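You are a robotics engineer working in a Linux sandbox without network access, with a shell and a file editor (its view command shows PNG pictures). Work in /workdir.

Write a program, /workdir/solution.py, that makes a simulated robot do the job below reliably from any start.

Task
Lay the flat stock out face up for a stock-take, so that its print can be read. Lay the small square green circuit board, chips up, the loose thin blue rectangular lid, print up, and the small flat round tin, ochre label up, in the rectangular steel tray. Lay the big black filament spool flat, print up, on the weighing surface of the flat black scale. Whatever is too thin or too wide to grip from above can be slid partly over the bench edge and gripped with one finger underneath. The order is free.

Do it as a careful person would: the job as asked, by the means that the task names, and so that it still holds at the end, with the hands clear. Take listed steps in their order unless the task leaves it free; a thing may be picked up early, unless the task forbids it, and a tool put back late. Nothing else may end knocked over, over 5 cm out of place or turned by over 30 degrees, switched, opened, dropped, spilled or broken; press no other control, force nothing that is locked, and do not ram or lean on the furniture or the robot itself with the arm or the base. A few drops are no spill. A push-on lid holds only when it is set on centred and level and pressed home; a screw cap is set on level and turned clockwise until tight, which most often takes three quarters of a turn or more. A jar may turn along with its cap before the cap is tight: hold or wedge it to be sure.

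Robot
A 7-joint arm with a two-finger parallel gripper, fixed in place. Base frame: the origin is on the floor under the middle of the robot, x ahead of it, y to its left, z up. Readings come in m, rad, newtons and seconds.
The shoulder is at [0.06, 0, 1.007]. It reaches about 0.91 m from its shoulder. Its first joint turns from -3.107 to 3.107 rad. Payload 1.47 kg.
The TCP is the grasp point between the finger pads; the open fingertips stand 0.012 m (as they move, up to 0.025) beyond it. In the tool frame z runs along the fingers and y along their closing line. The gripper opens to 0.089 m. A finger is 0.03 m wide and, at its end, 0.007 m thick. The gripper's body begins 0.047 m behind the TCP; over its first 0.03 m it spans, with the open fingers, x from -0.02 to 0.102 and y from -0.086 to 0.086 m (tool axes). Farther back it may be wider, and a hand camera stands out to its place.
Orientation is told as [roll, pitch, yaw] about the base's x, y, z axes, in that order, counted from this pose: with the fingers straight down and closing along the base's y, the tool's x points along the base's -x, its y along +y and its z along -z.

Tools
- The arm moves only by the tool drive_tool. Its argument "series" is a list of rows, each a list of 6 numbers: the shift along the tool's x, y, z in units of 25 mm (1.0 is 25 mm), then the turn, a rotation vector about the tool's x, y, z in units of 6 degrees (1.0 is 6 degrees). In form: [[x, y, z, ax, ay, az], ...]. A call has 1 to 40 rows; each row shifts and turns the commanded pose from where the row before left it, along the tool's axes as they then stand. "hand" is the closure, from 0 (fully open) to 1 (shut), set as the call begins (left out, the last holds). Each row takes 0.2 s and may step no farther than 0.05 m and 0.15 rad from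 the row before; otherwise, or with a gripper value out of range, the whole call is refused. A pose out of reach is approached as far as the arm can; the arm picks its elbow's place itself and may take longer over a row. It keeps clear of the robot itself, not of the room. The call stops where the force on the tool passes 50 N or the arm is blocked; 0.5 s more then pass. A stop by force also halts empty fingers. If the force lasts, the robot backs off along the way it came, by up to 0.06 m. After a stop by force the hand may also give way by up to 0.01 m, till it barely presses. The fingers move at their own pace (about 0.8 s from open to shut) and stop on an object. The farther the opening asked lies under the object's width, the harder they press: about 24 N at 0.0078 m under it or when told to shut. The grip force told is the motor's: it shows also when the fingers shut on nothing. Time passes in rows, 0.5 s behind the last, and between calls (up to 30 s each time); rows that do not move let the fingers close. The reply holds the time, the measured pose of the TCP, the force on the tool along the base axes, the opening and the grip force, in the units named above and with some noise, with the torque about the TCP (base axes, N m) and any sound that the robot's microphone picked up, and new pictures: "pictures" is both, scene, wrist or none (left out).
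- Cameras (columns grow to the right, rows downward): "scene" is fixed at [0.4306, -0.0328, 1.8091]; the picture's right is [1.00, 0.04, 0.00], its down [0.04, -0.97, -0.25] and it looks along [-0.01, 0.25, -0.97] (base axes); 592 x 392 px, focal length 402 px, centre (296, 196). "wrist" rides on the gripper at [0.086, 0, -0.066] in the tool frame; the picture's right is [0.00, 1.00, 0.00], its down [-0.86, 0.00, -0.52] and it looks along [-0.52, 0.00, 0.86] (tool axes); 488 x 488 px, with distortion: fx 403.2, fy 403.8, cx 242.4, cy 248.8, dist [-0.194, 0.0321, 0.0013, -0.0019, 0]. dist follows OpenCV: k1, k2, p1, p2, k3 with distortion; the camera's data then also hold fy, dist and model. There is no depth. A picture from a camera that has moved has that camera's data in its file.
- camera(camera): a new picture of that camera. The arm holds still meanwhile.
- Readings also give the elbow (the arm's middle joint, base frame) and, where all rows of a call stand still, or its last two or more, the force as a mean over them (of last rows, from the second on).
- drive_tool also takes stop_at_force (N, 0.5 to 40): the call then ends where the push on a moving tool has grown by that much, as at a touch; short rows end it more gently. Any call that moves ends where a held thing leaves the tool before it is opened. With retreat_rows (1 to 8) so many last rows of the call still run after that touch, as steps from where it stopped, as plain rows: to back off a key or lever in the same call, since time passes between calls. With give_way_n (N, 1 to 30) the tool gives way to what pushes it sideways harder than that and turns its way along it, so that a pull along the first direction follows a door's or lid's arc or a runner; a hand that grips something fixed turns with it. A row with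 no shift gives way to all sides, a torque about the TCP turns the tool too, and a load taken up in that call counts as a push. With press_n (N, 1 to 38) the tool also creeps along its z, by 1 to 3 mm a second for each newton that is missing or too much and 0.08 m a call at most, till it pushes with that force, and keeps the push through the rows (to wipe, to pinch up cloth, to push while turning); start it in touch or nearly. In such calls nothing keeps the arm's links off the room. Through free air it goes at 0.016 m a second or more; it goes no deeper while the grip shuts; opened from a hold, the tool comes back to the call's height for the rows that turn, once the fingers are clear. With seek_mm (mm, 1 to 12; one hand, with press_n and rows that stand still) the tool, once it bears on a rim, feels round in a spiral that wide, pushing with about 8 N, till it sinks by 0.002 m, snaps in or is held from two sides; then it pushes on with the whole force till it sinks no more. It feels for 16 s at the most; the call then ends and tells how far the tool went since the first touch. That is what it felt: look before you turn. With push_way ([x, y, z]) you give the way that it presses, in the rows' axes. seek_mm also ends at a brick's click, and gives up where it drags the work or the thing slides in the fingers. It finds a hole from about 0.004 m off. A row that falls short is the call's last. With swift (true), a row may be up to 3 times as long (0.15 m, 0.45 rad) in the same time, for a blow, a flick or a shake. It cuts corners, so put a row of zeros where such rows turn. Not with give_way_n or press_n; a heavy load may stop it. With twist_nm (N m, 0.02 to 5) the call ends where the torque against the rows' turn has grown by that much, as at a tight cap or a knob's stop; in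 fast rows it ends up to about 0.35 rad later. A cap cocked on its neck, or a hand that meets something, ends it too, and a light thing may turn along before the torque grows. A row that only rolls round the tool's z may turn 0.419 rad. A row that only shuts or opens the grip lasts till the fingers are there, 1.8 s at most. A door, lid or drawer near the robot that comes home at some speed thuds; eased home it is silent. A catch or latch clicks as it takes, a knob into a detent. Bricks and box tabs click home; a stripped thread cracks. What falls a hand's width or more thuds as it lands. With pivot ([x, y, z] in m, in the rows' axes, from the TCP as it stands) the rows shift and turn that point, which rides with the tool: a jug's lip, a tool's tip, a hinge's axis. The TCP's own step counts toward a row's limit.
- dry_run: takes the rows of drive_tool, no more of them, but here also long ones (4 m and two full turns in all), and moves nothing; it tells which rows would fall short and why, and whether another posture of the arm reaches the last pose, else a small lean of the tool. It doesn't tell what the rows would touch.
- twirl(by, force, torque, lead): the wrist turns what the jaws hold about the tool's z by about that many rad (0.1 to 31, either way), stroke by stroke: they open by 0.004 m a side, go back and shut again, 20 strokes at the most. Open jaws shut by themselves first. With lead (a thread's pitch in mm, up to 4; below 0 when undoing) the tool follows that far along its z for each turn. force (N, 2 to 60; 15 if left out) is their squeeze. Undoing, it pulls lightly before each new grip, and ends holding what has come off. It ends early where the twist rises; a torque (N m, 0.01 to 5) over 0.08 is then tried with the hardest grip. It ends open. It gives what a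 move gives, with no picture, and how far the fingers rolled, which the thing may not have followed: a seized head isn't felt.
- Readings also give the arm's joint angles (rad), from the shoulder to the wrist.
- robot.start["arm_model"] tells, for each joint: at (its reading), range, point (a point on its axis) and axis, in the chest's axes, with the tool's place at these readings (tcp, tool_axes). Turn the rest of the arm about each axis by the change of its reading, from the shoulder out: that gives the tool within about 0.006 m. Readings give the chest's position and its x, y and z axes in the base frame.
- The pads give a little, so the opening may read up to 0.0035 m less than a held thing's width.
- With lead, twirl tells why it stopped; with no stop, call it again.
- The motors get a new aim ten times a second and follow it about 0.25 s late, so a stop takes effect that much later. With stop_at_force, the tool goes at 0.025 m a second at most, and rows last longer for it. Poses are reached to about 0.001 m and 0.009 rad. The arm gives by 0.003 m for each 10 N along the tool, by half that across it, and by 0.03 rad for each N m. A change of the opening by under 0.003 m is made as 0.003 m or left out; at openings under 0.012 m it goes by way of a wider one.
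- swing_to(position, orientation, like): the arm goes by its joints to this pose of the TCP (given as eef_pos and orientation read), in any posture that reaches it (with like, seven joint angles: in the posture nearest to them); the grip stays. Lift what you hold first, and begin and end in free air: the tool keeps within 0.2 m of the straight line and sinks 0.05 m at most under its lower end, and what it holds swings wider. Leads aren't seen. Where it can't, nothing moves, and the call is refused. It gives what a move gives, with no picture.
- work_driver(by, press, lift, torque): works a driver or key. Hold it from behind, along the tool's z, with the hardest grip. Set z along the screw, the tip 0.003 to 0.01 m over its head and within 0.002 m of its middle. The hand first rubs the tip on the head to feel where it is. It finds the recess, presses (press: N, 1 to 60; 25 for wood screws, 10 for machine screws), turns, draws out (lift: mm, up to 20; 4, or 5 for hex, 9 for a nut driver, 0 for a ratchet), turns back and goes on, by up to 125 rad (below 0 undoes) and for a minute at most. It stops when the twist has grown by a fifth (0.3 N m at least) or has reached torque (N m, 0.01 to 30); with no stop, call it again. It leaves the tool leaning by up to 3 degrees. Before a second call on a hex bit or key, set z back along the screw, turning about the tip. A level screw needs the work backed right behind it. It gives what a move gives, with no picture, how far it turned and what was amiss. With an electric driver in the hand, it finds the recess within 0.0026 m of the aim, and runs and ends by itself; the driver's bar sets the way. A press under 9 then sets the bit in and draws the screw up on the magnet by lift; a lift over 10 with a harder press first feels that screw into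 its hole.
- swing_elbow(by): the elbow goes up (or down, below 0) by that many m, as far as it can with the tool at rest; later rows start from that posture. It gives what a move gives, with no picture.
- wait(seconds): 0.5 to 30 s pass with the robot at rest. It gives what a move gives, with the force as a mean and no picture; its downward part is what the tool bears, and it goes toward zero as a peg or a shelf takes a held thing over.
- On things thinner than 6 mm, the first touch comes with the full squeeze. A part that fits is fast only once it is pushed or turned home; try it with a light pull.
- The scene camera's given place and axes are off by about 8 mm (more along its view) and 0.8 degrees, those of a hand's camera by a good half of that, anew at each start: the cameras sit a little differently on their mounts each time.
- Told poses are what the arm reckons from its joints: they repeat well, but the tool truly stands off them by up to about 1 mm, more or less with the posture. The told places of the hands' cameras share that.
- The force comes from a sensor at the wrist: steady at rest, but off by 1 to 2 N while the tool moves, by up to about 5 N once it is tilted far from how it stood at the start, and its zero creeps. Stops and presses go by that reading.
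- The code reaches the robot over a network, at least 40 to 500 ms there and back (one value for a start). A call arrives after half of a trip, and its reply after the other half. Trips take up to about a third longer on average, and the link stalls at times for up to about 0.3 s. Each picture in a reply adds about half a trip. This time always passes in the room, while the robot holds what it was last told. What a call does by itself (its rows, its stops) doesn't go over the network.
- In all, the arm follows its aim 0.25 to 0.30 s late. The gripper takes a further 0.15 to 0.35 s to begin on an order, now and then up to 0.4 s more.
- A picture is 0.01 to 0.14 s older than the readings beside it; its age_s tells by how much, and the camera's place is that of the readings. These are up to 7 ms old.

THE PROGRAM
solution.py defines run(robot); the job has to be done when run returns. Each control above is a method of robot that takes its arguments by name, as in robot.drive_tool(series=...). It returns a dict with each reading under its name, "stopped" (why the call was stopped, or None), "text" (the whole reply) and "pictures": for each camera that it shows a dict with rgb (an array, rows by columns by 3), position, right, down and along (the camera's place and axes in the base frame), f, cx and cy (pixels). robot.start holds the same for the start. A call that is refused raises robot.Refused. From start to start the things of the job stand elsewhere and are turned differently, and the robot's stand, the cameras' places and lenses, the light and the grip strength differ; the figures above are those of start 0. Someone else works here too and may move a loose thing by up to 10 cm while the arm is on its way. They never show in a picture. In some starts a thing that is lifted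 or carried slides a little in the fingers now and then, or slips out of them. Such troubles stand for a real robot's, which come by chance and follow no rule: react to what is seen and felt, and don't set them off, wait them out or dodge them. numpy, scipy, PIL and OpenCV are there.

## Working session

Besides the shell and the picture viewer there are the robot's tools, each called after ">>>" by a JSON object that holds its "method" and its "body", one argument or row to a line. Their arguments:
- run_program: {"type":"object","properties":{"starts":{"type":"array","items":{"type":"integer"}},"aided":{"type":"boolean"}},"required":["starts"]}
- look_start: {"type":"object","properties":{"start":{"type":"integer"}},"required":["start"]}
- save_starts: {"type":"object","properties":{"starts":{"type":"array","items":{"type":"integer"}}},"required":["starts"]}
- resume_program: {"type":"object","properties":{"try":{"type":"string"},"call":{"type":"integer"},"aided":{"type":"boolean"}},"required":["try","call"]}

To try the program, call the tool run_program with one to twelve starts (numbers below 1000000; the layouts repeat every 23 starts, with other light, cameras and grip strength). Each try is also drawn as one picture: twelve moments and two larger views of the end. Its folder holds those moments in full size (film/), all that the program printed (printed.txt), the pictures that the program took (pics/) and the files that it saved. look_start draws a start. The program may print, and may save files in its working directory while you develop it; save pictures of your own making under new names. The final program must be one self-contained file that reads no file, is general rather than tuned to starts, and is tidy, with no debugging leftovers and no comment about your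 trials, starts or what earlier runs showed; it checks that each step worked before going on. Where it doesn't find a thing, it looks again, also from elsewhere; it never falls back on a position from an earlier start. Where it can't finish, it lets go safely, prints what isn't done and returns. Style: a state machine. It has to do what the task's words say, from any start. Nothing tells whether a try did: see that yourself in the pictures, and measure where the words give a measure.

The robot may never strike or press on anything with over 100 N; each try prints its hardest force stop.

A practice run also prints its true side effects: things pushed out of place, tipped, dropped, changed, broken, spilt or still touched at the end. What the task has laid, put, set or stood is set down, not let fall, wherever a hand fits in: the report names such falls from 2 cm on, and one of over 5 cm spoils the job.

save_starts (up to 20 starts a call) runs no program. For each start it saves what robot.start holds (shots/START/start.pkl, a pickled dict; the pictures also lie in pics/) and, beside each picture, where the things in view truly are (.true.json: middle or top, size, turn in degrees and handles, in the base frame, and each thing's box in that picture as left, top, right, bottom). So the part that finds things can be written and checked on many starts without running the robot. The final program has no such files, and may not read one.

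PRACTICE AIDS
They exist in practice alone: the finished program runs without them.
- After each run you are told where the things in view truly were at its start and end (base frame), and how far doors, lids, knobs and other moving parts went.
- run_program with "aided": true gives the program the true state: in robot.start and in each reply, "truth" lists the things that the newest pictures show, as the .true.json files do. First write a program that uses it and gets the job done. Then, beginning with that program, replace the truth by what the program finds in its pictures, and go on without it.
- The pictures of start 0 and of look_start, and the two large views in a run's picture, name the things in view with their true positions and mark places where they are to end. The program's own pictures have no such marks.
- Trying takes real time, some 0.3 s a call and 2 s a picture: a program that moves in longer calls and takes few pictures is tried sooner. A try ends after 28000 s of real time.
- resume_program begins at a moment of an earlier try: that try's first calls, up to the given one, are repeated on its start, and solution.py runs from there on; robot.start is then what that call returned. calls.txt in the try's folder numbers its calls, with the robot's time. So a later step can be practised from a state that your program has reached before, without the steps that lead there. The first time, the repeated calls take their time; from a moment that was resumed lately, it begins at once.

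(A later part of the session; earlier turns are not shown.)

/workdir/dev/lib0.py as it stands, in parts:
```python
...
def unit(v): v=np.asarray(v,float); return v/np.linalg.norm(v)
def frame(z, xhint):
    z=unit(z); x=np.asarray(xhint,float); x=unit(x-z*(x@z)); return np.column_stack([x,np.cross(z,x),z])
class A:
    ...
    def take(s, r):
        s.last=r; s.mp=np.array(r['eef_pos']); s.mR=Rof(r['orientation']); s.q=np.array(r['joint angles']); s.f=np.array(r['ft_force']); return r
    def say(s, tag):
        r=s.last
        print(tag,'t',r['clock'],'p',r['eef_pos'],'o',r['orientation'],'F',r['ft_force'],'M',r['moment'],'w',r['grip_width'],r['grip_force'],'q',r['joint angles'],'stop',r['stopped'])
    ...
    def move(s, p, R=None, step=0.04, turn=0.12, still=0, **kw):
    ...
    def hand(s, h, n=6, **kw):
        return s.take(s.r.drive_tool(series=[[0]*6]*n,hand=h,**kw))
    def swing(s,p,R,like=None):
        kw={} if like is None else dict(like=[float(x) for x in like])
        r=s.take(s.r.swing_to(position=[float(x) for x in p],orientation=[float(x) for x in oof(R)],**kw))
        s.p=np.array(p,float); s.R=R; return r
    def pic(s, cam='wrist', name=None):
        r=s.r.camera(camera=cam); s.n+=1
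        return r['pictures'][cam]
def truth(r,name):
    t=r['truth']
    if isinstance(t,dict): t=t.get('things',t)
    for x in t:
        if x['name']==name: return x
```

>>> {"method": "run_program", "body": {
  "starts": [0],
  "aided": true
}}

```text
start 0: the program ran to its end; ended at 37 s after 28 calls; force stops 0; side effects: none; picture: runs/003_start0/film.png
truly, at the start (base frame, m): power board middle [0.827, 0.237, 0.765], turned -57.0 degrees; steel charging tray middle [0.658, -0.035, 0.767], turned -45.0 degrees; screw box lid middle [0.516, 0.106, 0.761], turned -45.0 degrees; flux tin middle [0.742, 0.031, 0.767], turned 14.0 degrees; black filament spool middle [0.324, 0.291, 0.79], turned -49.0 degrees; kitchen scale pan top [0.235, 0.497, 0.778], turned -45.0 degrees
truly, at the end (base frame, m): power board middle [0.827, 0.237, 0.765], turned -57.0 degrees; steel charging tray middle [0.658, -0.035, 0.767], turned -45.0 degrees; screw box lid middle [0.516, 0.106, 0.761], turned -45.0 degrees; flux tin middle [0.742, 0.031, 0.767], turned 14.0 degrees; black filament spool middle [0.324, 0.291, 0.79], turned -49.0 degrees; kitchen scale pan top [0.235, 0.497, 0.778], turned -45.0 degrees; tool drawer middle [0.814, -0.062, 0.655], slid to 0.0 (shut 0.0, open 0.32); checker load key middle [0.878, 0.08, 0.783], slid to -0.0 (shut 0.0, open 0.002); battery checker middle [0.859, 0.11, 0.774], turned -45.0 degrees; white propeller middle [0.703, 0.209, 0.769], turned -45.0 degrees
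truly, parts that move: kitchen scale tare button slides from 0 (shut) to 2 (open) mm: -0 at the start, -0 to -0 on the way, -0 at the end; flux remover button slides from 0 (shut) to 3 (open) mm: -0 at the start, -0 to -0 on the way, -0 at the end; tape drawer slides from 0 (shut) to 320 (open) mm: 0 at the start, 0 to 0 on the way, 0 at the end; checker load key slides from 0 (shut) to 2 (open) mm: -0 at the start, -0 to -0 on the way, -0 at the end; tool drawer slides from 0 (shut) to 320 (open) mm: 0 at the start, 0 to 0 on the way, 0 at the end; thrust stand throttle dial turns from 0 (shut) to 180 (open) degrees: 0 at the start, 0 to 0 on the way, 0 at the end; thrust stand arm key slides from 0 (shut) to 2 (open) mm: -0 at the start, -0 to -0 on the way, -0 at the end; radio throttle stick turns from -25 (shut) to 25 (open) degrees: -25 at the start, -25 to -25 on the way, -25 at the end
.639, 0.929, -0.494, 1.955, -2.951] stop None
hand0.5 t 30.1 p [0.5888, -0.1411, 0.9178] o [-0.103, 0.52, -0.232] F [-0.1, -0.8, 0.2] M [0.1, -0.01, -0.03] w 0.0448 0.1 q [-0.52, 0.916, 0.639, 0.929, -0.494, 1.955, -2.951] stop None
hand0.75 t 33.1 p [0.5888, -0.1411, 0.9178] o [-0.103, 0.52, -0.232] F [-0.2, -0.8, 0.2] M [0.1, -0.02, -0.04] w 0.022 0.0 q [-0.52, 0.916, 0.639, 0.929, -0.494, 1.955, -2.951] stop None
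hand1 t 36.0 p [0.5888, -0.1411, 0.9178] o [-0.103, 0.52, -0.232] F [-0.3, -0.7, 0.2] M [0.09, -0.03, -0.02] w 0.0 20.0 q [-0.52, 0.916, 0.639, 0.929, -0.494, 1.955, -2.951] stop None
taken ['stopped', 'text', 'taken', 'truth', 'pictures']
{'stopped': None, 'text': 'would fall short: row 1 (row 1: joint 7 at its end (1 is at the shoulder); short by 0.293 m and 1.71 rad; another posture of the arm reaches the last pose)', 'would fall short': 'row 1 (row 1: joint 7 at its end (1 is at the shoulder); short by 0.293 m and 1.71 rad; another posture of the arm reaches the last pose)', 'truth': [{'name': 'power board', 'centre': [0.827, 0.237, 0.765], 'size': [0.05, 0.05, 0.01], 'yaw': -57.0, 'tilt': 0, 'foot_top_z': [0.76, 0.77]}, {'name': 'steel charging tray', 'centre': [0.658, -0.035, 0.767], 'size': [0.2, 0.13, 0.014], 'yaw': -45.0, 'tilt': 0, 'foot_top_z': [0.76, 0.774]}, {'name': 'screw box lid', 'centre': [0.516, 0.106, 0.761], 'size': [0.06, 0.042, 0.001], 'yaw': -45.0, 'tilt': 0, 'foot_top_z': [0.76, 0.761]}, {'name': 'flux tin', 'centre': [0.742, 0.031, 0.767], 'size': [0.042, 0.042, 0.015], 'yaw': 14.0, 'tilt': 0, 'foot_top_z': [0.76, 0.775]}, {'name': 'black filament spool', 'centre': [0.324, 0.291, 0.79], 'size': [0.2, 0.2, 0.06], 'yaw': -49.0, 'tilt': 0, 'foot_top_z': [0.76, 0.82]}, {'name': 'kitchen scale pan', 'top': [0.235, 0.497, 0.778], 'size': [0.146, 0.14], 'yaw': -45.0}, {'name': 'tool drawer', 'centre': [0.814, -0.062, 0.655], 'handles': [[0.687, -0.19, 0.675]], 'moves': 'slides', 'axis': [-0.71, -0.71, 0.0], 'now': 0.0, 'shut_open': [0.0, 0.32]}, {'name': 'checker load key', 'centre': [0.878, 0.08, 0.783], 'handles': [[0.878, 0.08, 0.784]], 'moves': 'slides', 'axis': [0.0, 0.0, -1.0], 'now': -0.0, 'shut_open': [0.0, 0.002]}, {'name': 'battery checker',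 'centre': [0.859, 0.11, 0.774], 'size': [0.1, 0.06, 0.029], 'yaw': -45.0, 'tilt': 0, 'foot_top_z': [0.76, 0.789]}, {'name': 'white propeller', 'centre': [0.703, 0.209, 0.769], 'size': [0.216, 0.036, 0.018], 'yaw': -45.0, 'tilt': 0, 'foot_top_z': [0.76, 0.778]}], 'pictures': {}}
```

```bash
cd /workdir; ls runs/003_start0 runs/003_start0/pics; cut -c1-260 runs/003_start0/printed.txt | head -30; cat > dev/mp.py <<'E'
import sys,glob,cv2,numpy as np
# usage: mp.py out cols scale files...
out,cols,sc=sys.argv[1],int(sys.argv[2]),float(sys.argv[3])
ims=[]
for f in sys.argv[4:]:
    im=cv2.imread(f); im=cv2.resize(im,None,fx=sc,fy=sc,interpolation=cv2.INTER_CUBIC if sc>1 else cv2.INTER_AREA)
    cv2.putText(im,f.split('/')[-1][:-4],(5,15),0,0.5,(0,255,255),1); ims.append(im)
H=max(i.shape[0] for i in ims);W=max(i.shape[1] for i in ims)
ims=[cv2.copyMakeBorder(i,0,H-i.shape[0],0,W-i.shape[1],0) for i in ims]
while len(ims)%cols: ims.append(ims[0]*0)
cv2.imwrite(out,np.vstack([np.hstack(ims[i:i+cols]) for i in range(0,len(ims),cols)]))
E
python3 dev/mp.py dev/m1.png 4 1 $(ls runs/003_start0/pics/*wrist.png | tail -12)
```

```text
runs/003_start0:
calls.txt
film
film.png
pics
printed.txt
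solution.py

runs/003_start0/pics:
000_scene.json
000_scene.png
000_wrist.json
000_wrist.png
002_wrist.json
002_wrist.png
004_wrist.json
004_wrist.png
007_wrist.json
007_wrist.png
009_wrist.json
009_wrist.png
012_wrist.json
012_wrist.png
014_wrist.json
014_wrist.png
017_wrist.json
017_wrist.png
019_wrist.json
019_wrist.png
021_wrist.json
021_wrist.png
024_wrist.json
024_wrist.png
026_wrist.json
026_wrist.png
029_wrist.json
029_wrist.png
031_wrist.json
031_wrist.png
032_scene.json
032_scene.png
<class 'list'> [{'name': 'power board', 'centre': [0.827, 0.237, 0.765], 'size': [0.05, 0.05, 0.01], 'yaw': -57.0, 'tilt': 0, 'foot_top_z': [0.76, 0.77]}, {'name': 'steel charging tray', 'centre': [0.658, -0.035, 0.767], 'size': [0.2, 0.13, 0.014], 'yaw': -45.
m1 t 1.9 p [0.3503, 0.1998, 1.0604] o [0.0, 0.0, 0.702] F [0.5, 0.0, -0.1] M [0.01, 0.07, 0.01] w 0.0887 0.1 q [1.688, -0.688, -0.78, 2.162, -0.463, 1.515, -2.78] stop None
clock: 1.9
eef_pos: [0.3503, 0.1998, 1.0604]
orientation: [0.0, 0.0, 0.702]
ft_force: [0.5, 0.0, -0.1]
moment: [0.01, 0.07, 0.01]
grip_width: 0.0887
grip_force: 0.1
joint angles: [1.688, -0.688, -0.78, 2.162, -0.463, 1.515, -2.78]
elbow: [0.1153, -0.1521, 1.2571]
joints allow a turn about the tool's z of: [6.283, -1.047]
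chest position: [0.0001, -0.0002, 1.0071]
chest axes: [[1.0, 0.0, 0.0], [0.0, 1.0, 0.0], [0.0, 0.0, 1.0]]
['stopped', 'text', 'clock', 'eef_pos', 'orientation', 'ft_force', 'moment', 'grip_width', 'grip_force', 'joint angles', 'elbow', "joints allow a turn about the tool's z of", 'chest position', 'chest axes', 'truth', 'pictures']
look t 4.5 p [0.3522, 0.3184, 1.0186] o [-0.002, 0.541, 0.78] F [-0.5, -1.4, -0.2] M [0.18, -0.04, -0.05] w 0.0887 0.1 q [3.056, -0.712, -1.799, 1.438, -0.443, 2.009, -2.646] stop None
look t 6.3 p [0.3522, 0.3182, 0.8988] o [0.0, 0.543, 0.779] F [-0.7, -0.9, 0.1] M [0.15, -0.08, -0.01] w 0.0887 0.2 q [2.998, -0.901, -1.805, 1.67, -0.609, 1.784, -2.566] stop None
look t 8.4 p [0.2929, 0.2601, 0.9679] o [0.003, -0.003, 0.78] F [-0.5, 0.3, -0.2] M [-0.03, -0.05, 0.02] w 0.0887 0.0 q [2.105, -0.892, -0.993, 2.386, -0.723, 1.401, -2.438] stop None
look t 12.3 p [0.2413, 0.5054, 0.9826] o [-0.003, 0.4, 0.996] F [-0.4, -1.0, 0.4] M [0.18, -0.06, -0.02] w 0.0887 0.0 q [1.089, 0.613, 0.164, 1.126, -0.002, 1.799, -2.897] stop None
look t 16.2 p [0.5535, 0.1174, 0.8588] o [0.0, 0.543, 0.297] F [-0.5, -1.1, -0.2] M [0.12, -0.01, -0.04] w 0.0887 0.1 q [0.003, 0.733, 0.356, 1.337, -0.215, 1.66, -3.058] stop None
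look t 18.9 p [0.6588, -0.0148, 0.9052] o [-0.001, 0.417, 0.038] F [0.0, -0.2, 0.2] M [0.03, 0.02, 0.01] w 0.0887 0.1 q [-0.155, 1.166, 0.649, 0.447, -0.562, 2.026, -3.065] stop None
look t 21.3 p [0.6808, 0.0415, 0.8981] o [0.007, 0.332, 0.105] F [-0.4, -0.5, -0.1] M [0.08, -0.02, 0.0] w 0.0887 0.1 q [-0.058, 1.196, 0.653, 0.403, -0.567, 1.95, -3.054] stop None
look t 23.6 p [0.5887, -0.1416, 0.9176] o [-0.1, 0.52, -0.231] F [-0.1, -0.6, 0.4] M [0.1, -0.03, -0.03] w 0.0887 0.1 q [-0.522, 0.916, 0.639, 0.929, -0.492, 1.953, -2.955] stop None
hand0.25 t 27.4 p [0.5888, -0.1411, 0.9176] o [-0.103, 0.52, -0.232] F [0.0, -0.7, 0.3] M [0.1, 0.0, -0.03] w 0.0668 0.1 q [-0.52, 0.918, 0.639, 0.929, -0.494, 1.955, -2.951] stop None
hand0.5 t 30.1 p [0.5888, -0.1411, 0.9178] o [-0.103, 0.52, -0.232] F [-0.1, -0.8, 0.2] M [0.1, -0.01, -0.03] w 0.0448 0.1 q [-0.52, 0.916, 0.639, 0.929, -0.494, 1.955, -2.951] stop None
hand0.75 t 33.1 p [0.5888, -0.1411, 0.9178] o [-0.103, 0.52, -0.232] F [-0.2, -0.8, 0.2] M [0.1, -0.02, -0.04] w 0.022 0.0 q [-0.52, 0.916, 0.639, 0.929, -0.494, 1.955, -2.951] stop None
hand1 t 36.0 p [0.5888, -0.1411, 0.9178] o [-0.103, 0.52, -0.232] F [-0.3, -0.7, 0.2] M [0.09, -0.03, -0.02] w 0.0 20.0 q [-0.52, 0.916, 0.639, 0.929, -0.494, 1.955, -2.951] stop None
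taken ['stopped', 'text', 'taken', 'truth', 'pictures']
{'stopped': None, 'text': 'would fall short: row 1 (row 1: joint 7 at its end (1 is at the shoulder); short by 0.293 m and 1.71 rad; another posture of the arm reaches the last pose)', 'would fall short': 'row 1 (row 1: joint 7 at its end (1 is at the shoulder
```

View /workdir/dev/m1.png

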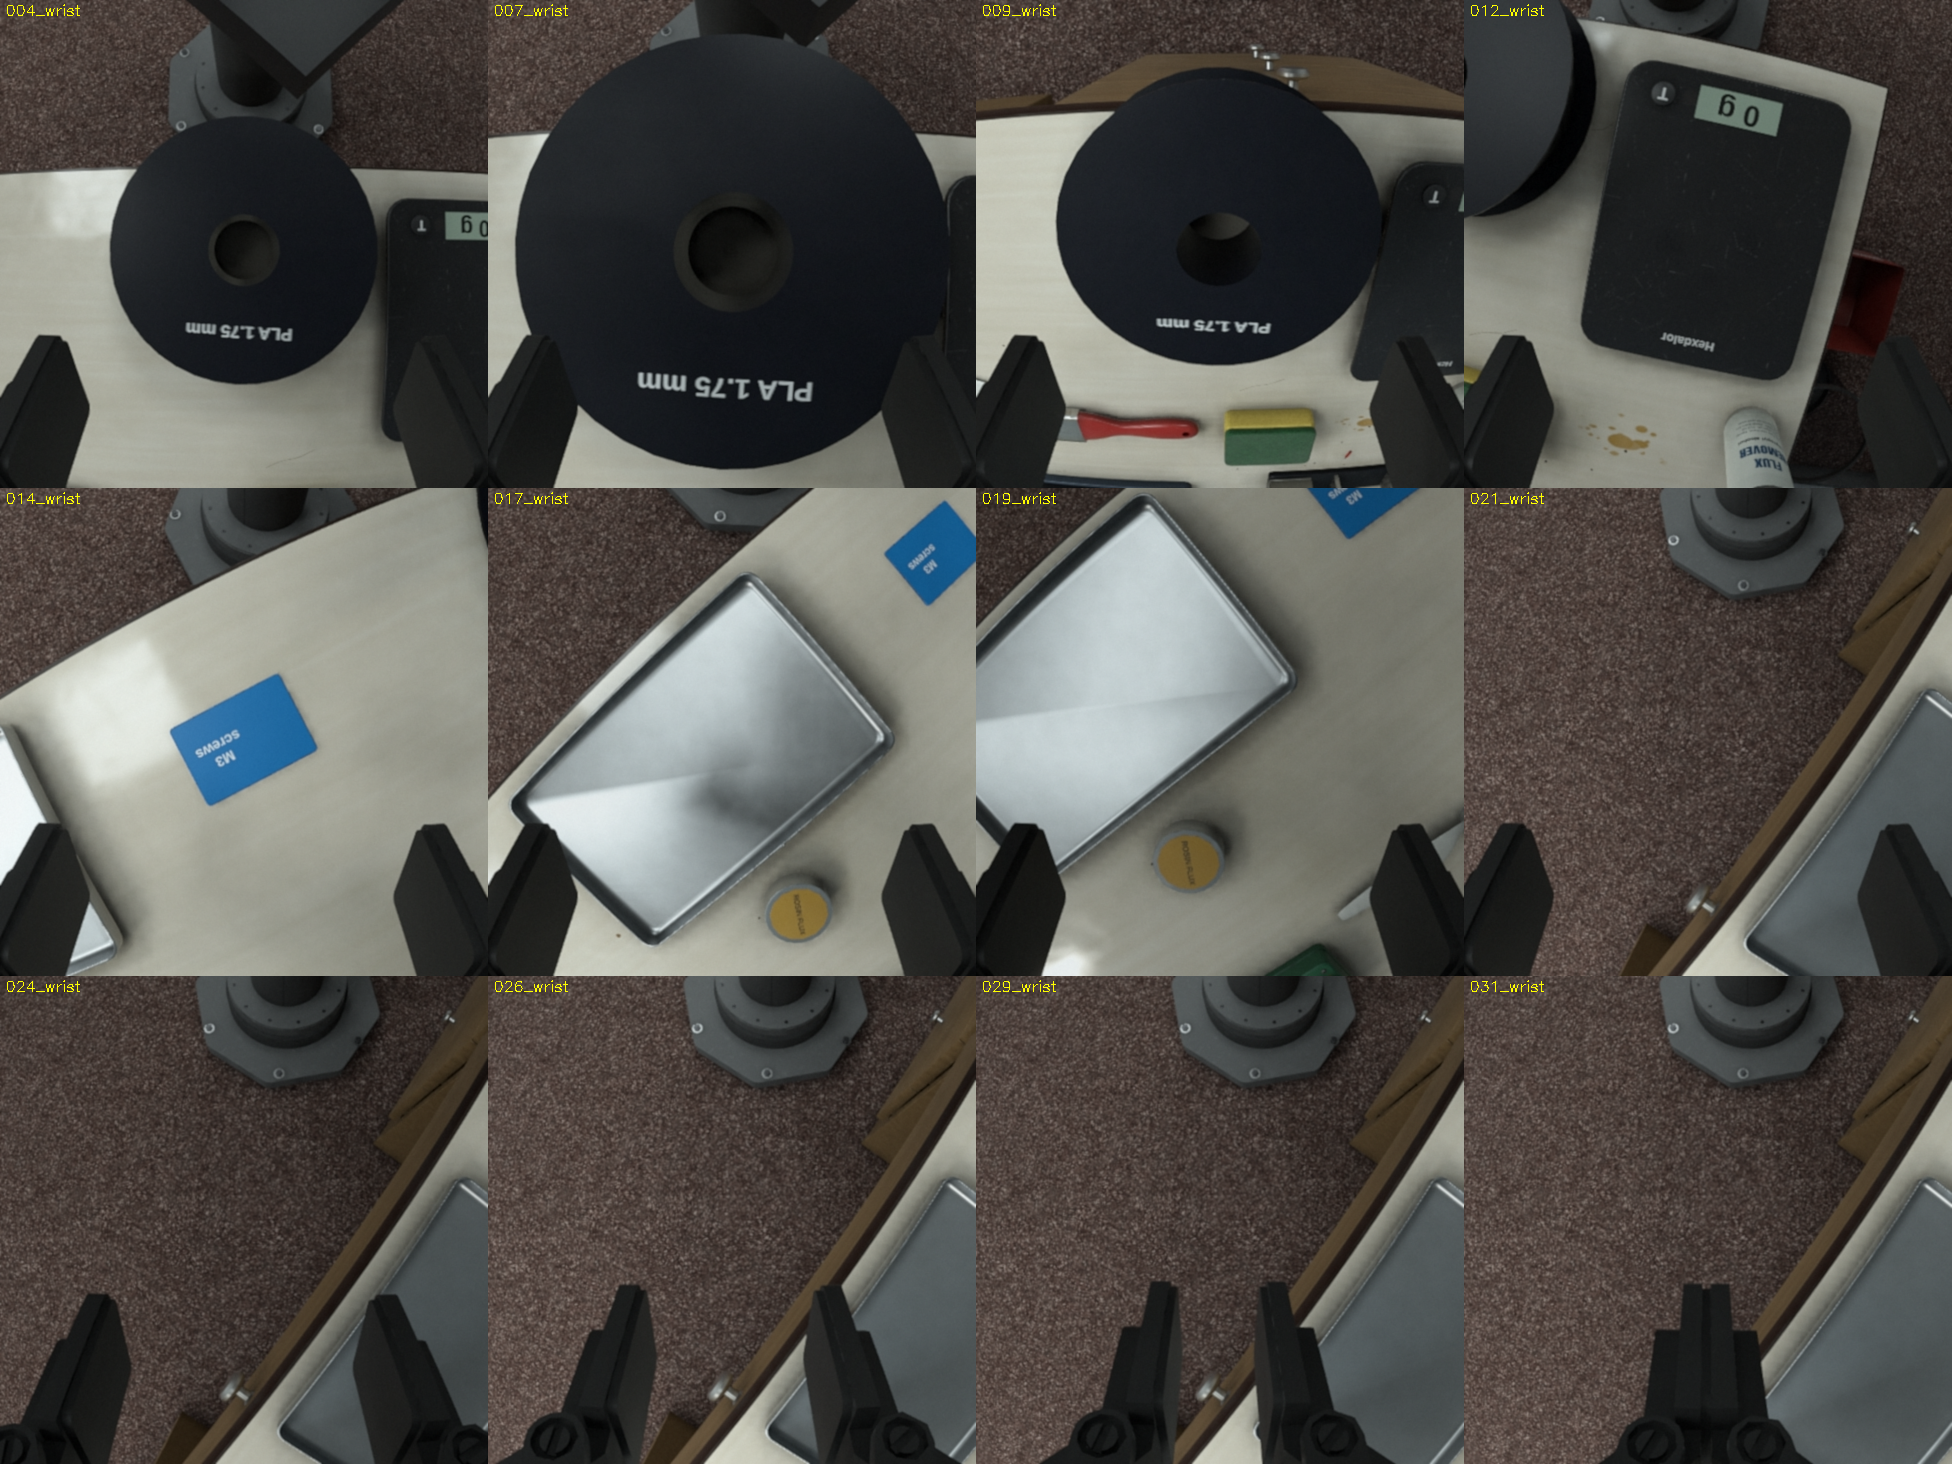

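```bash
cd /workdir
cat >> dev/lib0.py <<'E'
class Kin:
    def __init__(s, start):
        m=start['arm_model']; c=np.array(start['chest position'])
        s.at=np.array(m['at']); s.lim=np.array(m['range']); s.pt=np.array(m['point'])+c; s.ax=np.array([unit(x) for x in m['axis']])
        s.tcp=np.array(m['tcp'])+c; s.R=Rot.from_matrix(np.array(m['tool_axes']).T).as_matrix()
    def fk(s,q):
        R=np.eye(3); t=np.zeros(3); P=[];Z=[]
        for i in range(7):
            P.append(R@s.pt[i]+t); Z.append(R@s.ax[i])
            Ri=cv2.Rodrigues(s.ax[i]*(q[i]-s.at[i]))[0]
            t=t+R@(s.pt[i]-Ri@s.pt[i]); R=R@Ri
        return R@s.tcp+t,R@s.R,np.array(P),np.array(Z)
    def ik(s,p,R,q0,it=60,margin=0.05):
        q=np.array(q0,float); lo=s.lim[:,0]+margin; hi=s.lim[:,1]-margin
        for _ in range(it):
            pp,RR,P,Z=s.fk(q)
            e=np.r_[p-pp,0.3*cv2.Rodrigues(R@RR.T)[0].ravel()]
            if np.linalg.norm(e)<2e-4: return q
            J=np.vstack([np.cross(Z,pp-P).T,0.3*Z.T])
            dq=J.T@np.linalg.solve(J@J.T+1e-4*np.eye(6),e)
            free=~(((q<=lo)&(dq<0))|((q>=hi)&(dq>0)))
            if not free.all():
                J=J*free; dq=J.T@np.linalg.solve(J@J.T+1e-4*np.eye(6),e)
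            q=np.clip(q+dq*min(1,0.4/max(1e-9,np.abs(dq).max())),lo,hi)
        return None
    def top(s,p,R):
        az=math.atan2(p[1],p[0]-0.06); x=R[:,0]
        q7=(az-math.atan2(x[1],x[0])+math.pi)%(2*math.pi)-math.pi
        return s.ik(np.array(p),R,[az,0.3,0,1.5,0,1.2,q7])
E
cat > dev/e2.py <<'E'
def run(robot):
    a=A(robot); k=Kin(robot.start)
    U=unit([1,-1,0]);V=unit([1,1,0]);Z=np.array([0,0,1.])
    sp=np.array([0.324,0.291,0.82])
    R=frame(-Z,-U)   # y along +-V
    g=sp+V*0.0606
    a.swing(g+Z*0.12,R,k.top(g+Z*0.12,R)); a.say('sw'); a.pic()
    a.move(g+Z*0.025); a.say('above'); a.pic()
    a.move(g-Z*0.028,stop_at_force=8); a.say('in'); a.pic()
    a.take(robot.wait(seconds=0.5)); a.say('w')
    a.hand(1.0); a.say('shut')
    a.move(g+Z*0.03,step=0.01,still=3); a.say('lift'); a.pic(); a.pic('scene'); print(truth(a.last,'black filament spool'))
    a.take(robot.wait(seconds=3)); a.say('w'); print(truth(a.last,'black filament spool'))
    t=np.array([0.235,0.497,0.778+0.06])+V*0.0606
    a.move(t+Z*0.01,step=0.02,still=3); a.say('over'); a.pic(); a.pic('scene'); print(truth(a.last,'black filament spool'))
    a.move(t-Z*0.04,step=0.005,stop_at_force=8); a.say('down');  print(truth(a.last,'black filament spool'))
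    a.hand(0); a.say('open'); a.move(a.p+Z*0.12); a.pic();print(truth(a.last,'black filament spool'))
    # finger tip lengths
    p=np.array([0.5,0.22,0.82]); a.move(p+Z*0.1)
    for h in (0,0.3,0.45,0.7,0.9,1.0):
        a.move(p-Z*0.02,hand=h,still=4); a.move(p-Z*0.07,step=0.003,stop_at_force=3); a.say('touch%g'%h)
        a.take(robot.wait(seconds=0.5)); a.say('  w')
E
cat dev/lib0.py dev/e2.py > solution.py
```

```text
(no output)
```

>>> {"method": "run_program", "body": {
  "starts": [0],
  "aided": true
}}

```text
start 0: the program ran to its end; ended at 65 s after 38 calls; force stops 0; side effects: none; picture: runs/004_start0/film.png
truly, at the start (base frame, m): power board middle [0.827, 0.237, 0.765], turned -57.0 degrees; steel charging tray middle [0.658, -0.035, 0.767], turned -45.0 degrees; screw box lid middle [0.516, 0.106, 0.761], turned -45.0 degrees; flux tin middle [0.742, 0.031, 0.767], turned 14.0 degrees; black filament spool middle [0.324, 0.291, 0.79], turned -49.0 degrees; kitchen scale pan top [0.235, 0.497, 0.778], turned -45.0 degrees
truly, at the end (base frame, m): power board middle [0.827, 0.237, 0.765], turned -57.0 degrees; steel charging tray middle [0.658, -0.035, 0.767], turned -45.0 degrees; screw box lid middle [0.516, 0.106, 0.761], turned -45.0 degrees; flux tin middle [0.742, 0.031, 0.767], turned 14.0 degrees; black filament spool middle [0.411, 0.299, 0.79], turned -62.0 degrees; kitchen scale pan top [0.235, 0.497, 0.778], turned -45.0 degrees; paint brush middle [0.604, 0.379, 0.768], turned -45.0 degrees; white propeller middle [0.703, 0.209, 0.769], turned -45.0 degrees; tape drawer middle [0.342, 0.406, 0.627], slid to 0.0 (shut 0.0, open 0.32); sponge middle [0.474, 0.516, 0.776]; kitchen scale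 tare button middle [0.201, 0.385, 0.779], slid to -0.0 (shut 0.0, open 0.002); thrust stand arm key middle [0.773, 0.446, 0.797], slid to -0.0 (shut 0.0, open 0.002); thrust stand throttle dial middle [0.819, 0.409, 0.805], turned to 0.0 degrees (shut 0.0, open 180.0); battery checker middle [0.859, 0.11, 0.774], turned -45.0 degrees; kitchen scale middle [0.223, 0.484, 0.769], turned -45.0 degrees; checker load key middle [0.878, 0.08, 0.783], slid to -0.0 (shut 0.0, open 0.002)
truly, parts that move: kitchen scale tare button slides from 0 (shut) to 2 (open) mm: -0 at the start, -0 to -0 on the way, -0 at the end; tape drawer slides from 0 (shut) to 320 (open) mm: 0 at the start, 0 to 0 on the way, 0 at the end; flux remover button slides from 0 (shut) to 3 (open) mm: -0 at the start, -0 to -0 on the way, -0 at the end; thrust stand arm key slides from 0 (shut) to 2 (open) mm: -0 at the start, -0 to -0 on the way, -0 at the end; spares drawer slides from 0 (shut) to 320 (open) mm: 0 at the start, 0 to 0 on the way, 0 at the end; thrust stand throttle dial turns from 0 (shut) to 180 (open) degrees: 0 at the start, 0 to 0 on the way, 0 at the end; checker load key slides from 0 (shut) to 2 (open) mm: -0 at the start, -0 to -0 on the way, -0 at the end
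.5001, 0.2199, 0.7809] o [0.005, 0.0, -0.789] F [-0.8, -0.3, 0.9] M [0.01, -0.06, 0.0] w 0.0619 0.8 q [0.592, 0.368, -0.129, 2.159, 0.082, 0.614, -1.95] stop stopped in row 9: the force on the tool changed by as much as was asked; the commanded pose now lies on the row's line, as far along as the tool got
  w t 44.4 p [0.5001, 0.22, 0.7809] o [0.005, 0.0, -0.789] F [-0.5, 0.1, 0.4] M [-0.05, -0.02, 0.0] w 0.0619 0.5 q [0.592, 0.368, -0.129, 2.161, 0.084, 0.613, -1.95] stop None
touch0.45 t 48.5 p [0.5008, 0.2201, 0.7832] o [0.005, 0.0, -0.789] F [-0.6, 0.1, 0.7] M [-0.04, -0.06, 0.01] w 0.0491 0.2 q [0.585, 0.363, -0.122, 2.157, 0.077, 0.62, -1.944] stop stopped in row 8: the force on the tool changed by as much as was asked; the commanded pose now lies on the row's line, as far along as the tool got
  w t 49.7 p [0.5008, 0.2201, 0.7833] o [0.005, 0.0, -0.789] F [-0.3, 0.0, 0.5] M [-0.02, -0.02, 0.01] w 0.0491 0.3 q [0.585, 0.363, -0.122, 2.157, 0.077, 0.62, -1.946] stop None
touch0.7 t 53.7 p [0.4999, 0.2203, 0.7853] o [0.005, 0.0, -0.789] F [0.0, 0.0, 0.4] M [0.0, 0.0, 0.01] w 0.0272 0.0 q [0.579, 0.356, -0.117, 2.161, 0.072, 0.623, -1.941] stop stopped in row 7: the force on the tool changed by as much as was asked; the commanded pose now lies on the row's line, as far along as the tool got
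  w t 54.9 p [0.4998, 0.2203, 0.7853] o [0.005, 0.0, -0.789] F [-0.3, -0.1, 0.1] M [0.02, -0.03, 0.0] w 0.0272 0.0 q [0.579, 0.356, -0.117, 2.161, 0.072, 0.623, -1.941] stop None
touch0.9 t 58.8 p [0.4995, 0.2195, 0.7852] o [0.005, 0.0, -0.789] F [0.1, 0.1, 0.3] M [-0.01, 0.03, 0.0] w 0.0079 0.0 q [0.572, 0.356, -0.11, 2.161, 0.068, 0.623, -1.939] stop stopped in row 7: the force on the tool changed by as much as was asked; the commanded pose now lies on the row's line, as far along as the tool got
  w t 60.1 p [0.4994, 0.2194, 0.7852] o [0.005, 0.0, -0.789] F [-0.1, -0.2, -0.2] M [0.03, -0.02, 0.0] w 0.0079 0.1 q [0.572, 0.356, -0.112, 2.162, 0.068, 0.623, -1.939] stop None
touch1 t 64.1 p [0.5003, 0.2204, 0.7846] o [0.005, 0.0, -0.789] F [-0.2, -0.3, 0.7] M [0.03, 0.02, 0.01] w 0.0 17.9 q [0.567, 0.36, -0.103, 2.159, 0.065, 0.623, -1.936] stop stopped in row 7: the force on the tool changed by as much as was asked; the commanded pose now lies on the row's line, as far along as the tool got
  w t 65.4 p [0.5002, 0.2203, 0.7846] o [0.005, 0.0, -0.789] F [-0.3, -0.1, 0.3] M [0.02, -0.04, 0.01] w 0.0 18.2 q [0.567, 0.358, -0.103, 2.159, 0.065, 0.621, -1.936] stop None
```

```bash
cd /workdir; cut -c1-230 runs/004_start0/printed.txt | head -18;python3 dev/mp.py dev/m1.png 4 0.7 $(ls runs/004_start0/pics/*.png | tail -8)
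```

```text
sw t 2.0 p [0.3664, 0.3343, 0.9399] o [-0.003, -0.004, -0.782] F [-0.4, -0.1, 0.0] M [0.03, -0.05, 0.0] w 0.0887 0.1 q [0.859, -0.021, -0.028, 2.145, -0.005, 1.021, -1.527] stop None
above t 3.8 p [0.3674, 0.3336, 0.8449] o [-0.002, 0.002, -0.783] F [-0.4, -0.3, 0.0] M [0.05, -0.05, -0.01] w 0.0887 0.1 q [0.843, 0.126, -0.017, 2.272, 0.005, 0.745, -1.534] stop None
in t 5.9 p [0.367, 0.3335, 0.8325] o [0.0, 0.0, -0.783] F [0.1, 0.2, 0.1] M [-0.03, 0.01, 0.01] w 0.0887 0.3 q [0.84, 0.15, -0.014, 2.285, 0.003, 0.707, -1.534] stop stopped in row 1: the force on the tool changed by as much as wa
w t 7.5 p [0.3671, 0.3336, 0.8325] o [0.0, 0.0, -0.783] F [-0.5, -0.4, 1.5] M [0.04, -0.09, 0.0] w 0.0887 0.4 q [0.84, 0.15, -0.014, 2.283, 0.005, 0.707, -1.534] stop None
shut t 10.1 p [0.3703, 0.3376, 0.8443] o [0.005, 0.0, -0.789] F [-0.1, 0.1, -0.1] M [-0.01, -0.01, 0.0] w 0.0 17.5 q [0.84, 0.138, -0.01, 2.258, 0.002, 0.74, -1.525] stop stopped in row 1: the held thing left the tool; the command
lift t 11.8 p [0.3702, 0.3385, 0.8625] o [0.007, 0.0, -0.789] F [0.0, 0.1, -0.2] M [-0.01, 0.0, -0.01] w 0.0 18.2 q [0.838, 0.105, -0.007, 2.241, 0.0, 0.789, -1.524] stop None
{'name': 'black filament spool', 'centre': [0.411, 0.299, 0.79], 'size': [0.2, 0.2, 0.06], 'yaw': -62.0, 'tilt': 0, 'foot_top_z': [0.76, 0.82]}
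w t 16.4 p [0.3702, 0.3384, 0.8625] o [0.007, 0.0, -0.789] F [-0.1, 0.0, 0.0] M [0.01, -0.01, 0.0] w 0.0 17.3 q [0.838, 0.105, -0.007, 2.241, 0.0, 0.789, -1.524] stop None
{'name': 'black filament spool', 'centre': [0.411, 0.299, 0.79], 'size': [0.2, 0.2, 0.06], 'yaw': -62.0, 'tilt': 0, 'foot_top_z': [0.76, 0.82]}
over t 20.1 p [0.2821, 0.5447, 0.8602] o [0.005, 0.0, -0.789] F [-0.2, -0.3, -0.4] M [0.04, -0.03, 0.0] w 0.0 17.4 q [1.07, 0.501, 0.136, 1.684, -0.082, 0.956, -1.115] stop None
{'name': 'black filament spool', 'centre': [0.411, 0.299, 0.79], 'size': [0.2, 0.2, 0.06], 'yaw': -62.0, 'tilt': 0, 'foot_top_z': [0.76, 0.82]}
down t 23.9 p [0.2819, 0.5447, 0.8108] o [0.005, 0.0, -0.789] F [0.0, 0.0, -0.1] M [0.01, 0.0, 0.0] w 0.0 17.6 q [1.101, 0.572, 0.098, 1.721, -0.073, 0.846, -1.121] stop None
{'name': 'black filament spool', 'centre': [0.411, 0.299, 0.79], 'size': [0.2, 0.2, 0.06], 'yaw': -62.0, 'tilt': 0, 'foot_top_z': [0.76, 0.82]}
open t 26.8 p [0.2818, 0.5447, 0.8109] o [0.005, 0.0, -0.789] F [-0.2, -0.1, 0.2] M [0.02, -0.02, 0.0] w 0.0887 0.1 q [1.101, 0.572, 0.098, 1.721, -0.073, 0.846, -1.121] stop None
{'name': 'black filament spool', 'centre': [0.411, 0.299, 0.79], 'size': [0.2, 0.2, 0.06], 'yaw': -62.0, 'tilt': 0, 'foot_top_z': [0.76, 0.82]}
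touch0 t 37.7 p [0.5021, 0.2245, 0.7737] o [0.005, 0.0, -0.789] F [-0.1, -0.4, 0.5] M [0.05, 0.01, 0.01] w 0.0887 0.1 q [0.604, 0.394, -0.134, 2.145, 0.094, 0.602, -1.95] stop stopped in row 15: the force on the tool changed by as
  w t 38.9 p [0.5021, 0.2244, 0.7738] o [0.005, 0.0, -0.789] F [0.1, 0.2, 0.1] M [-0.03, 0.03, 0.0] w 0.0887 0.0 q [0.604, 0.394, -0.134, 2.147, 0.093, 0.6, -1.95] stop None
touch0.3 t 43.2 p [0.5001, 0.2199, 0.7809] o [0.005, 0.0, -0.789] F [-0.8, -0.3, 0.9] M [0.01, -0.06, 0.0] w 0.0619 0.8 q [0.592, 0.368, -0.129, 2.159, 0.082, 0.614, -1.95] stop stopped in row 9: the force on the tool changed by a
```

View /workdir/dev/m1.png

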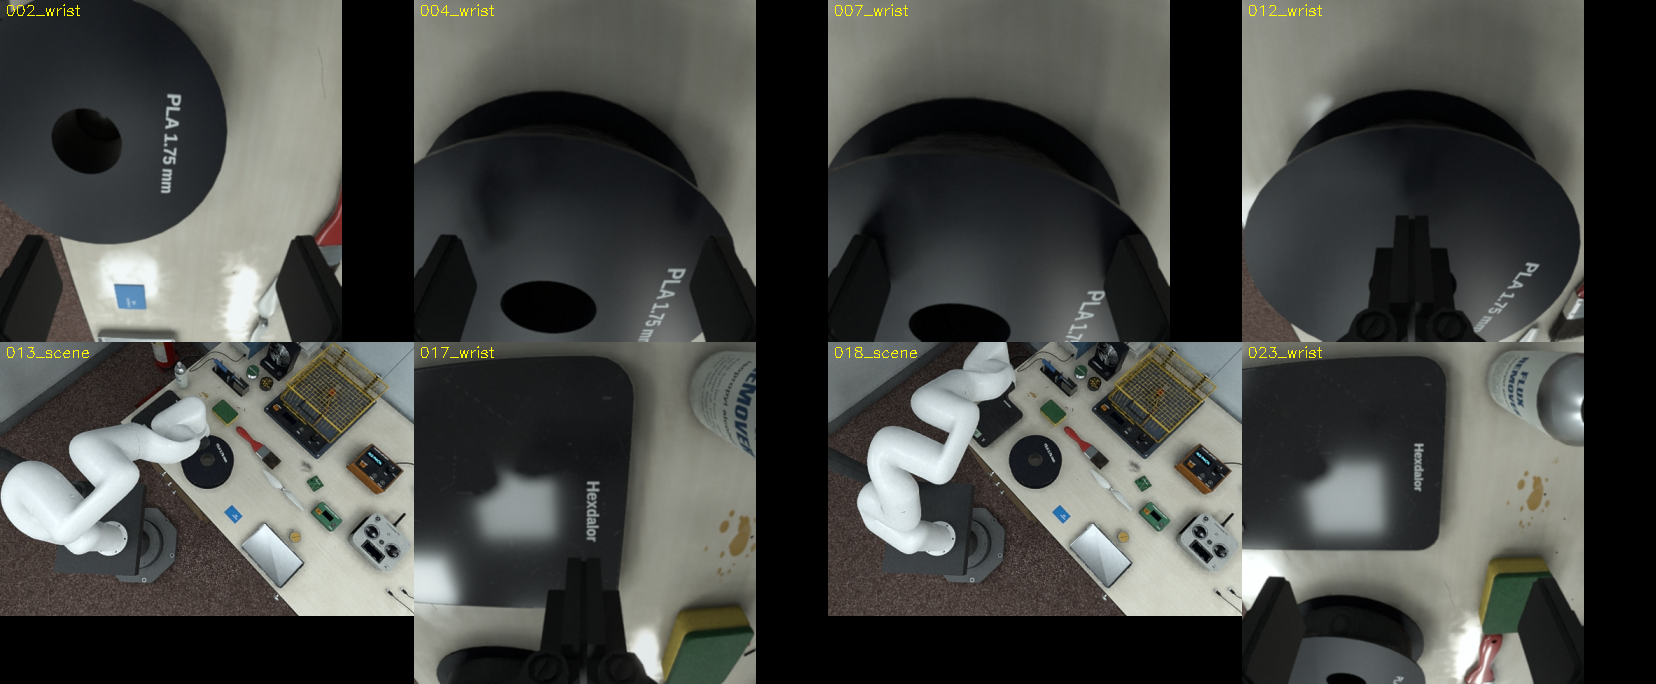

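```bash
cd /workdir
cat > dev/e2.py <<'E'
def run(robot):
    a=A(robot); k=Kin(robot.start)
    U=unit([1,-1,0]);V=unit([1,1,0]);Z=np.array([0,0,1.])
    def T():
        t=truth(a.last,'black filament spool'); print('   ',t['centre'],t['yaw'],t['tilt'],t['foot_top_z']); return np.array(t['centre'])+Z*0.03
    sp=T()
    R=frame(-Z,-U)   # y along +-V
    g=sp+V*0.0606
    a.swing(g+Z*0.12,R,k.top(g+Z*0.12,R)); a.say('sw'); 
    a.move(g+Z*0.025); a.say('above'); g=T()+V*0.0606
    a.move(g+Z*0.025); a.say('above'); g=T()+V*0.0606; a.pic()
    a.move(g-Z*0.028,stop_at_force=8); a.say('in'); a.pic()
    a.take(robot.wait(seconds=0.5)); a.say('w')
    a.hand(1.0); a.say('shut');T(); a.pic()
    a.move(g+Z*0.03,step=0.01,still=3); a.say('lift'); a.pic(); a.pic('scene'); T()
    a.take(robot.wait(seconds=3)); a.say('w'); T()
    t=np.array([0.235,0.497,0.778+0.06])+V*0.0606
    a.move(t+Z*0.01,step=0.02,still=3); a.say('over'); a.pic(); a.pic('scene'); T()
    a.move(t-Z*0.04,step=0.005,stop_at_force=8); a.say('down');  T()
    a.hand(0); a.say('open'); a.move(a.p+Z*0.12); a.pic();T()
E
cat dev/lib0.py dev/e2.py > solution.py
```

```text
(no output)
```

>>> {"method": "run_program", "body": {
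  "starts": [0],
  "aided": true
}}

```text
start 0: the program ran to its end; ended at 31 s after 20 calls; force stops 0; side effects: none; picture: runs/005_start0/film.png
truly, at the start (base frame, m): power board middle [0.827, 0.237, 0.765], turned -57.0 degrees; steel charging tray middle [0.658, -0.035, 0.767], turned -45.0 degrees; screw box lid middle [0.516, 0.106, 0.761], turned -45.0 degrees; flux tin middle [0.742, 0.031, 0.767], turned 14.0 degrees; black filament spool middle [0.324, 0.291, 0.79], turned -49.0 degrees; kitchen scale pan top [0.235, 0.497, 0.778], turned -45.0 degrees
truly, at the end (base frame, m): power board middle [0.827, 0.237, 0.765], turned -57.0 degrees; steel charging tray middle [0.658, -0.035, 0.767], turned -45.0 degrees; screw box lid middle [0.516, 0.106, 0.761], turned -45.0 degrees; flux tin middle [0.742, 0.031, 0.767], turned 14.0 degrees; black filament spool middle [0.235, 0.498, 0.808], turned -48.0 degrees; flux remover can middle [0.29, 0.651, 0.822], turned -45.0 degrees; kitchen scale middle [0.223, 0.484, 0.769], turned -45.0 degrees; kitchen scale tare button middle [0.201, 0.385, 0.779], slid to -0.0 (shut 0.0, open 0.002); sponge middle [0.474, 0.516, 0.776]; wire offcut middle [0.446, 0.643, 0.761], turned 30.0 degrees; soldering iron middle [0.49, 0.685, 0.796], turned -45.0 degrees; iron rest middle [0.493, 0.681, 0.782], turned -45.0 degrees; iron cord middle [0.41, 0.771, 0.767]; tape drawer middle [0.342, 0.406, 0.627], slid to 0.0 (shut 0.0, open 0.32); solder reel middle [0.587, 0.714, 0.772], turned -45.0 degrees; paint brush middle [0.604, 0.379, 0.768], turned -45.0 degrees
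truly, parts that move: kitchen scale tare button slides from 0 (shut) to 2 (open) mm: -0 at the start, -0 to -0 on the way, -0 at the end; tape drawer slides from 0 (shut) to 320 (open) mm: 0 at the start, 0 to 0 on the way, 0 at the end; flux remover button slides from 0 (shut) to 3 (open) mm: -0 at the start, -0 to -0 on the way, -0 at the end; spares drawer slides from 0 (shut) to 320 (open) mm: 0 at the start, 0 to 0 on the way, 0 at the end; thrust stand arm key slides from 0 (shut) to 2 (open) mm: -0 at the start, -0 to -0 on the way, -0 at the end
[0.367, 0.3346, 0.9398] o [-0.005, 0.0, -0.785] F [-0.4, 0.1, -0.1] M [-0.01, -0.05, 0.0] w 0.0887 0.1 q [0.857, -0.017, -0.028, 2.143, -0.002, 1.021, -1.527] stop None
above t 3.6 p [0.367, 0.3339, 0.8451] o [-0.004, 0.0, -0.783] F [-0.3, -0.2, 0.4] M [0.02, -0.03, 0.0] w 0.0887 0.1 q [0.843, 0.126, -0.016, 2.269, 0.003, 0.749, -1.532] stop None
    [0.324, 0.291, 0.79] -49.0 0 [0.76, 0.82]
above t 4.5 p [0.3666, 0.3336, 0.8453] o [-0.004, 0.0, -0.783] F [-0.2, 0.0, 0.1] M [0.0, -0.03, 0.0] w 0.0887 0.2 q [0.843, 0.124, -0.016, 2.271, 0.003, 0.749, -1.532] stop None
    [0.324, 0.291, 0.79] -49.0 0 [0.76, 0.82]
in t 7.8 p [0.3663, 0.3338, 0.7914] o [-0.004, 0.0, -0.783] F [0.1, 0.1, -0.1] M [-0.01, 0.02, 0.0] w 0.0887 0.0 q [0.834, 0.244, -0.005, 2.302, 0.002, 0.599, -1.532] stop None
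w t 9.4 p [0.3666, 0.3338, 0.7917] o [-0.004, 0.0, -0.783] F [0.1, 0.1, -0.2] M [0.0, 0.02, 0.0] w 0.0887 0.0 q [0.834, 0.244, -0.007, 2.302, 0.002, 0.599, -1.532] stop None
shut t 12.0 p [0.3666, 0.3339, 0.7916] o [-0.002, 0.0, -0.783] F [-0.2, -0.2, 0.1] M [0.32, -0.36, 0.04] w 0.0792 24.0 q [0.834, 0.244, -0.005, 2.302, 0.003, 0.597, -1.532] stop None
    [0.324, 0.291, 0.79] -48.0 0 [0.76, 0.82]
lift t 15.0 p [0.3667, 0.3339, 0.8501] o [0.001, -0.001, -0.784] F [0.1, 0.0, -8.4] M [0.36, -0.34, 0.01] w 0.0792 23.5 q [0.824, 0.113, 0.003, 2.271, -0.002, 0.756, -1.527] stop None
    [0.324, 0.291, 0.848] -48.0 0 [0.818, 0.879]
w t 19.5 p [0.3667, 0.3339, 0.85] o [0.001, -0.001, -0.784] F [0.1, 0.1, -8.3] M [0.36, -0.34, 0.01] w 0.0792 23.6 q [0.824, 0.113, 0.003, 2.271, -0.002, 0.756, -1.527] stop None
    [0.324, 0.291, 0.848] -48.0 0 [0.817, 0.879]
over t 23.3 p [0.2782, 0.5397, 0.8478] o [0.001, -0.001, -0.784] F [0.0, -0.1, -8.3] M [0.37, -0.35, 0.0] w 0.0792 23.8 q [1.065, 0.503, 0.143, 1.721, -0.087, 0.925, -1.114] stop None
    [0.235, 0.497, 0.846] -48.0 0 [0.815, 0.877]
down t 27.1 p [0.2778, 0.5409, 0.8093] o [-0.005, -0.002, -0.783] F [-0.5, -0.5, -5.3] M [0.35, -0.5, -0.02] w 0.0792 23.9 q [1.063, 0.569, 0.145, 1.733, -0.103, 0.852, -1.105] stop stopped in row 11: the force on the tool changed by as much as was asked; the commanded pose now lies on the row's line, as far along as the tool got
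    [0.235, 0.498, 0.808] -48.0 0 [0.778, 0.838]
open t 29.5 p [0.2773, 0.54, 0.809] o [-0.002, 0.0, -0.784] F [0.0, 0.1, -0.3] M [0.01, 0.01, 0.0] w 0.0887 0.1 q [1.063, 0.564, 0.145, 1.744, -0.103, 0.843, -1.103] stop None
    [0.235, 0.498, 0.808] -48.0 0 [0.778, 0.838]
```

```bash
cd /workdir
cat > dev/o1.py <<'E'
import pickle,numpy as np,cv2
ims=[]
for s,z in ((2,0.74),(13,0.74),(8,0.74),(17,0.74)):
    c=pickle.load(open(f'/workdir/shots/{s}/start.pkl','rb'))['pictures']['scene']
    res=0.002
    xs=np.arange(-0.4,0.55,res); ys=np.arange(0.5,-0.45,-res)
    X,Y=np.meshgrid(xs,ys); P=np.dstack([X,Y,X*0+z])-c['position']
    d=P@c['along']; u=c['cx']+c['f']*(P@c['right'])/d; v=c['cy']+c['f']*(P@c['down'])/d
    im=cv2.remap(c['rgb'][:,:,::-1],u.astype('f4'),v.astype('f4'),cv2.INTER_CUBIC)
    im=(255*(im/255.)**0.6).astype('u1')
    for g in np.arange(-0.4,0.55,0.1):
        cv2.line(im,(int((g+0.4)/res),0),(int((g+0.4)/res),999),(0,255,0) if abs(g)<1e-6 else (200,200,0),1)
        cv2.line(im,(0,int((0.5-g)/res)),(999,int((0.5-g)/res)),(0,255,0) if abs(g)<1e-6 else (200,200,0),1)
    ims.append(im)
cv2.imwrite('dev/m1.png',np.hstack(ims))
E
python3 dev/o1.py; python3 - <<'E'
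import sys,pickle
sys.path.insert(0,'/workdir/dev')
from lib0 import *
np.set_printoptions(precision=4,suppress=True)
for s in (0,5):
    k=Kin(pickle.load(open(f'/workdir/shots/{s}/start.pkl','rb')))
    p,R,P,Z=k.fk(np.zeros(7)); print(p,'\n',R,'\n',np.hstack([P,Z]))
print(k.lim)
E
```

```text
[-0.0409 -0.0002  1.8893] 
 [[-1.     -0.0001  0.0002]
 [ 0.0001 -1.     -0.0001]
 [ 0.0002 -0.0001  1.    ]] 
 [[ 0.0601 -0.0002  1.0071  0.      0.      1.    ]
 [ 0.0601 -0.0002  1.0071  0.0001  1.      0.    ]
 [ 0.0602 -0.0002  1.3001  0.0001 -0.      1.    ]
 [ 0.1126 -0.0003  1.3001  0.      1.      0.0001]
 [ 0.0351 -0.0003  1.6425  0.0002 -0.0001  1.    ]
 [ 0.0351 -0.0003  1.6425  0.0001  1.      0.0001]
 [-0.0409 -0.0003  1.7395  0.0002 -0.0001  1.    ]]
[-0.0409  0.      1.8895] 
 [[-1.     -0.0001  0.0001]
 [ 0.0001 -1.      0.0001]
 [ 0.0001  0.0001  1.    ]] 
 [[ 0.0602 -0.0001  1.007   0.      0.      1.    ]
 [ 0.0602 -0.0001  1.007   0.0001  1.      0.    ]
 [ 0.0602 -0.0001  1.3     0.0001  0.      1.    ]
 [ 0.1127 -0.0001  1.3     0.0001  1.     -0.    ]
 [ 0.0352 -0.0001  1.6427  0.0001  0.0001  1.    ]
 [ 0.0352 -0.0001  1.6427  0.0001  1.     -0.    ]
 [-0.0408 -0.0001  1.7397  0.0001  0.0001  1.    ]]
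[[-3.0543  3.0543]
 [-2.0246  2.0595]
 [-3.0543  3.0543]
 [-0.0524  3.1591]
 [-3.0543  3.0543]
 [-1.6581  3.1067]
 [-3.0543  3.0543]]
```

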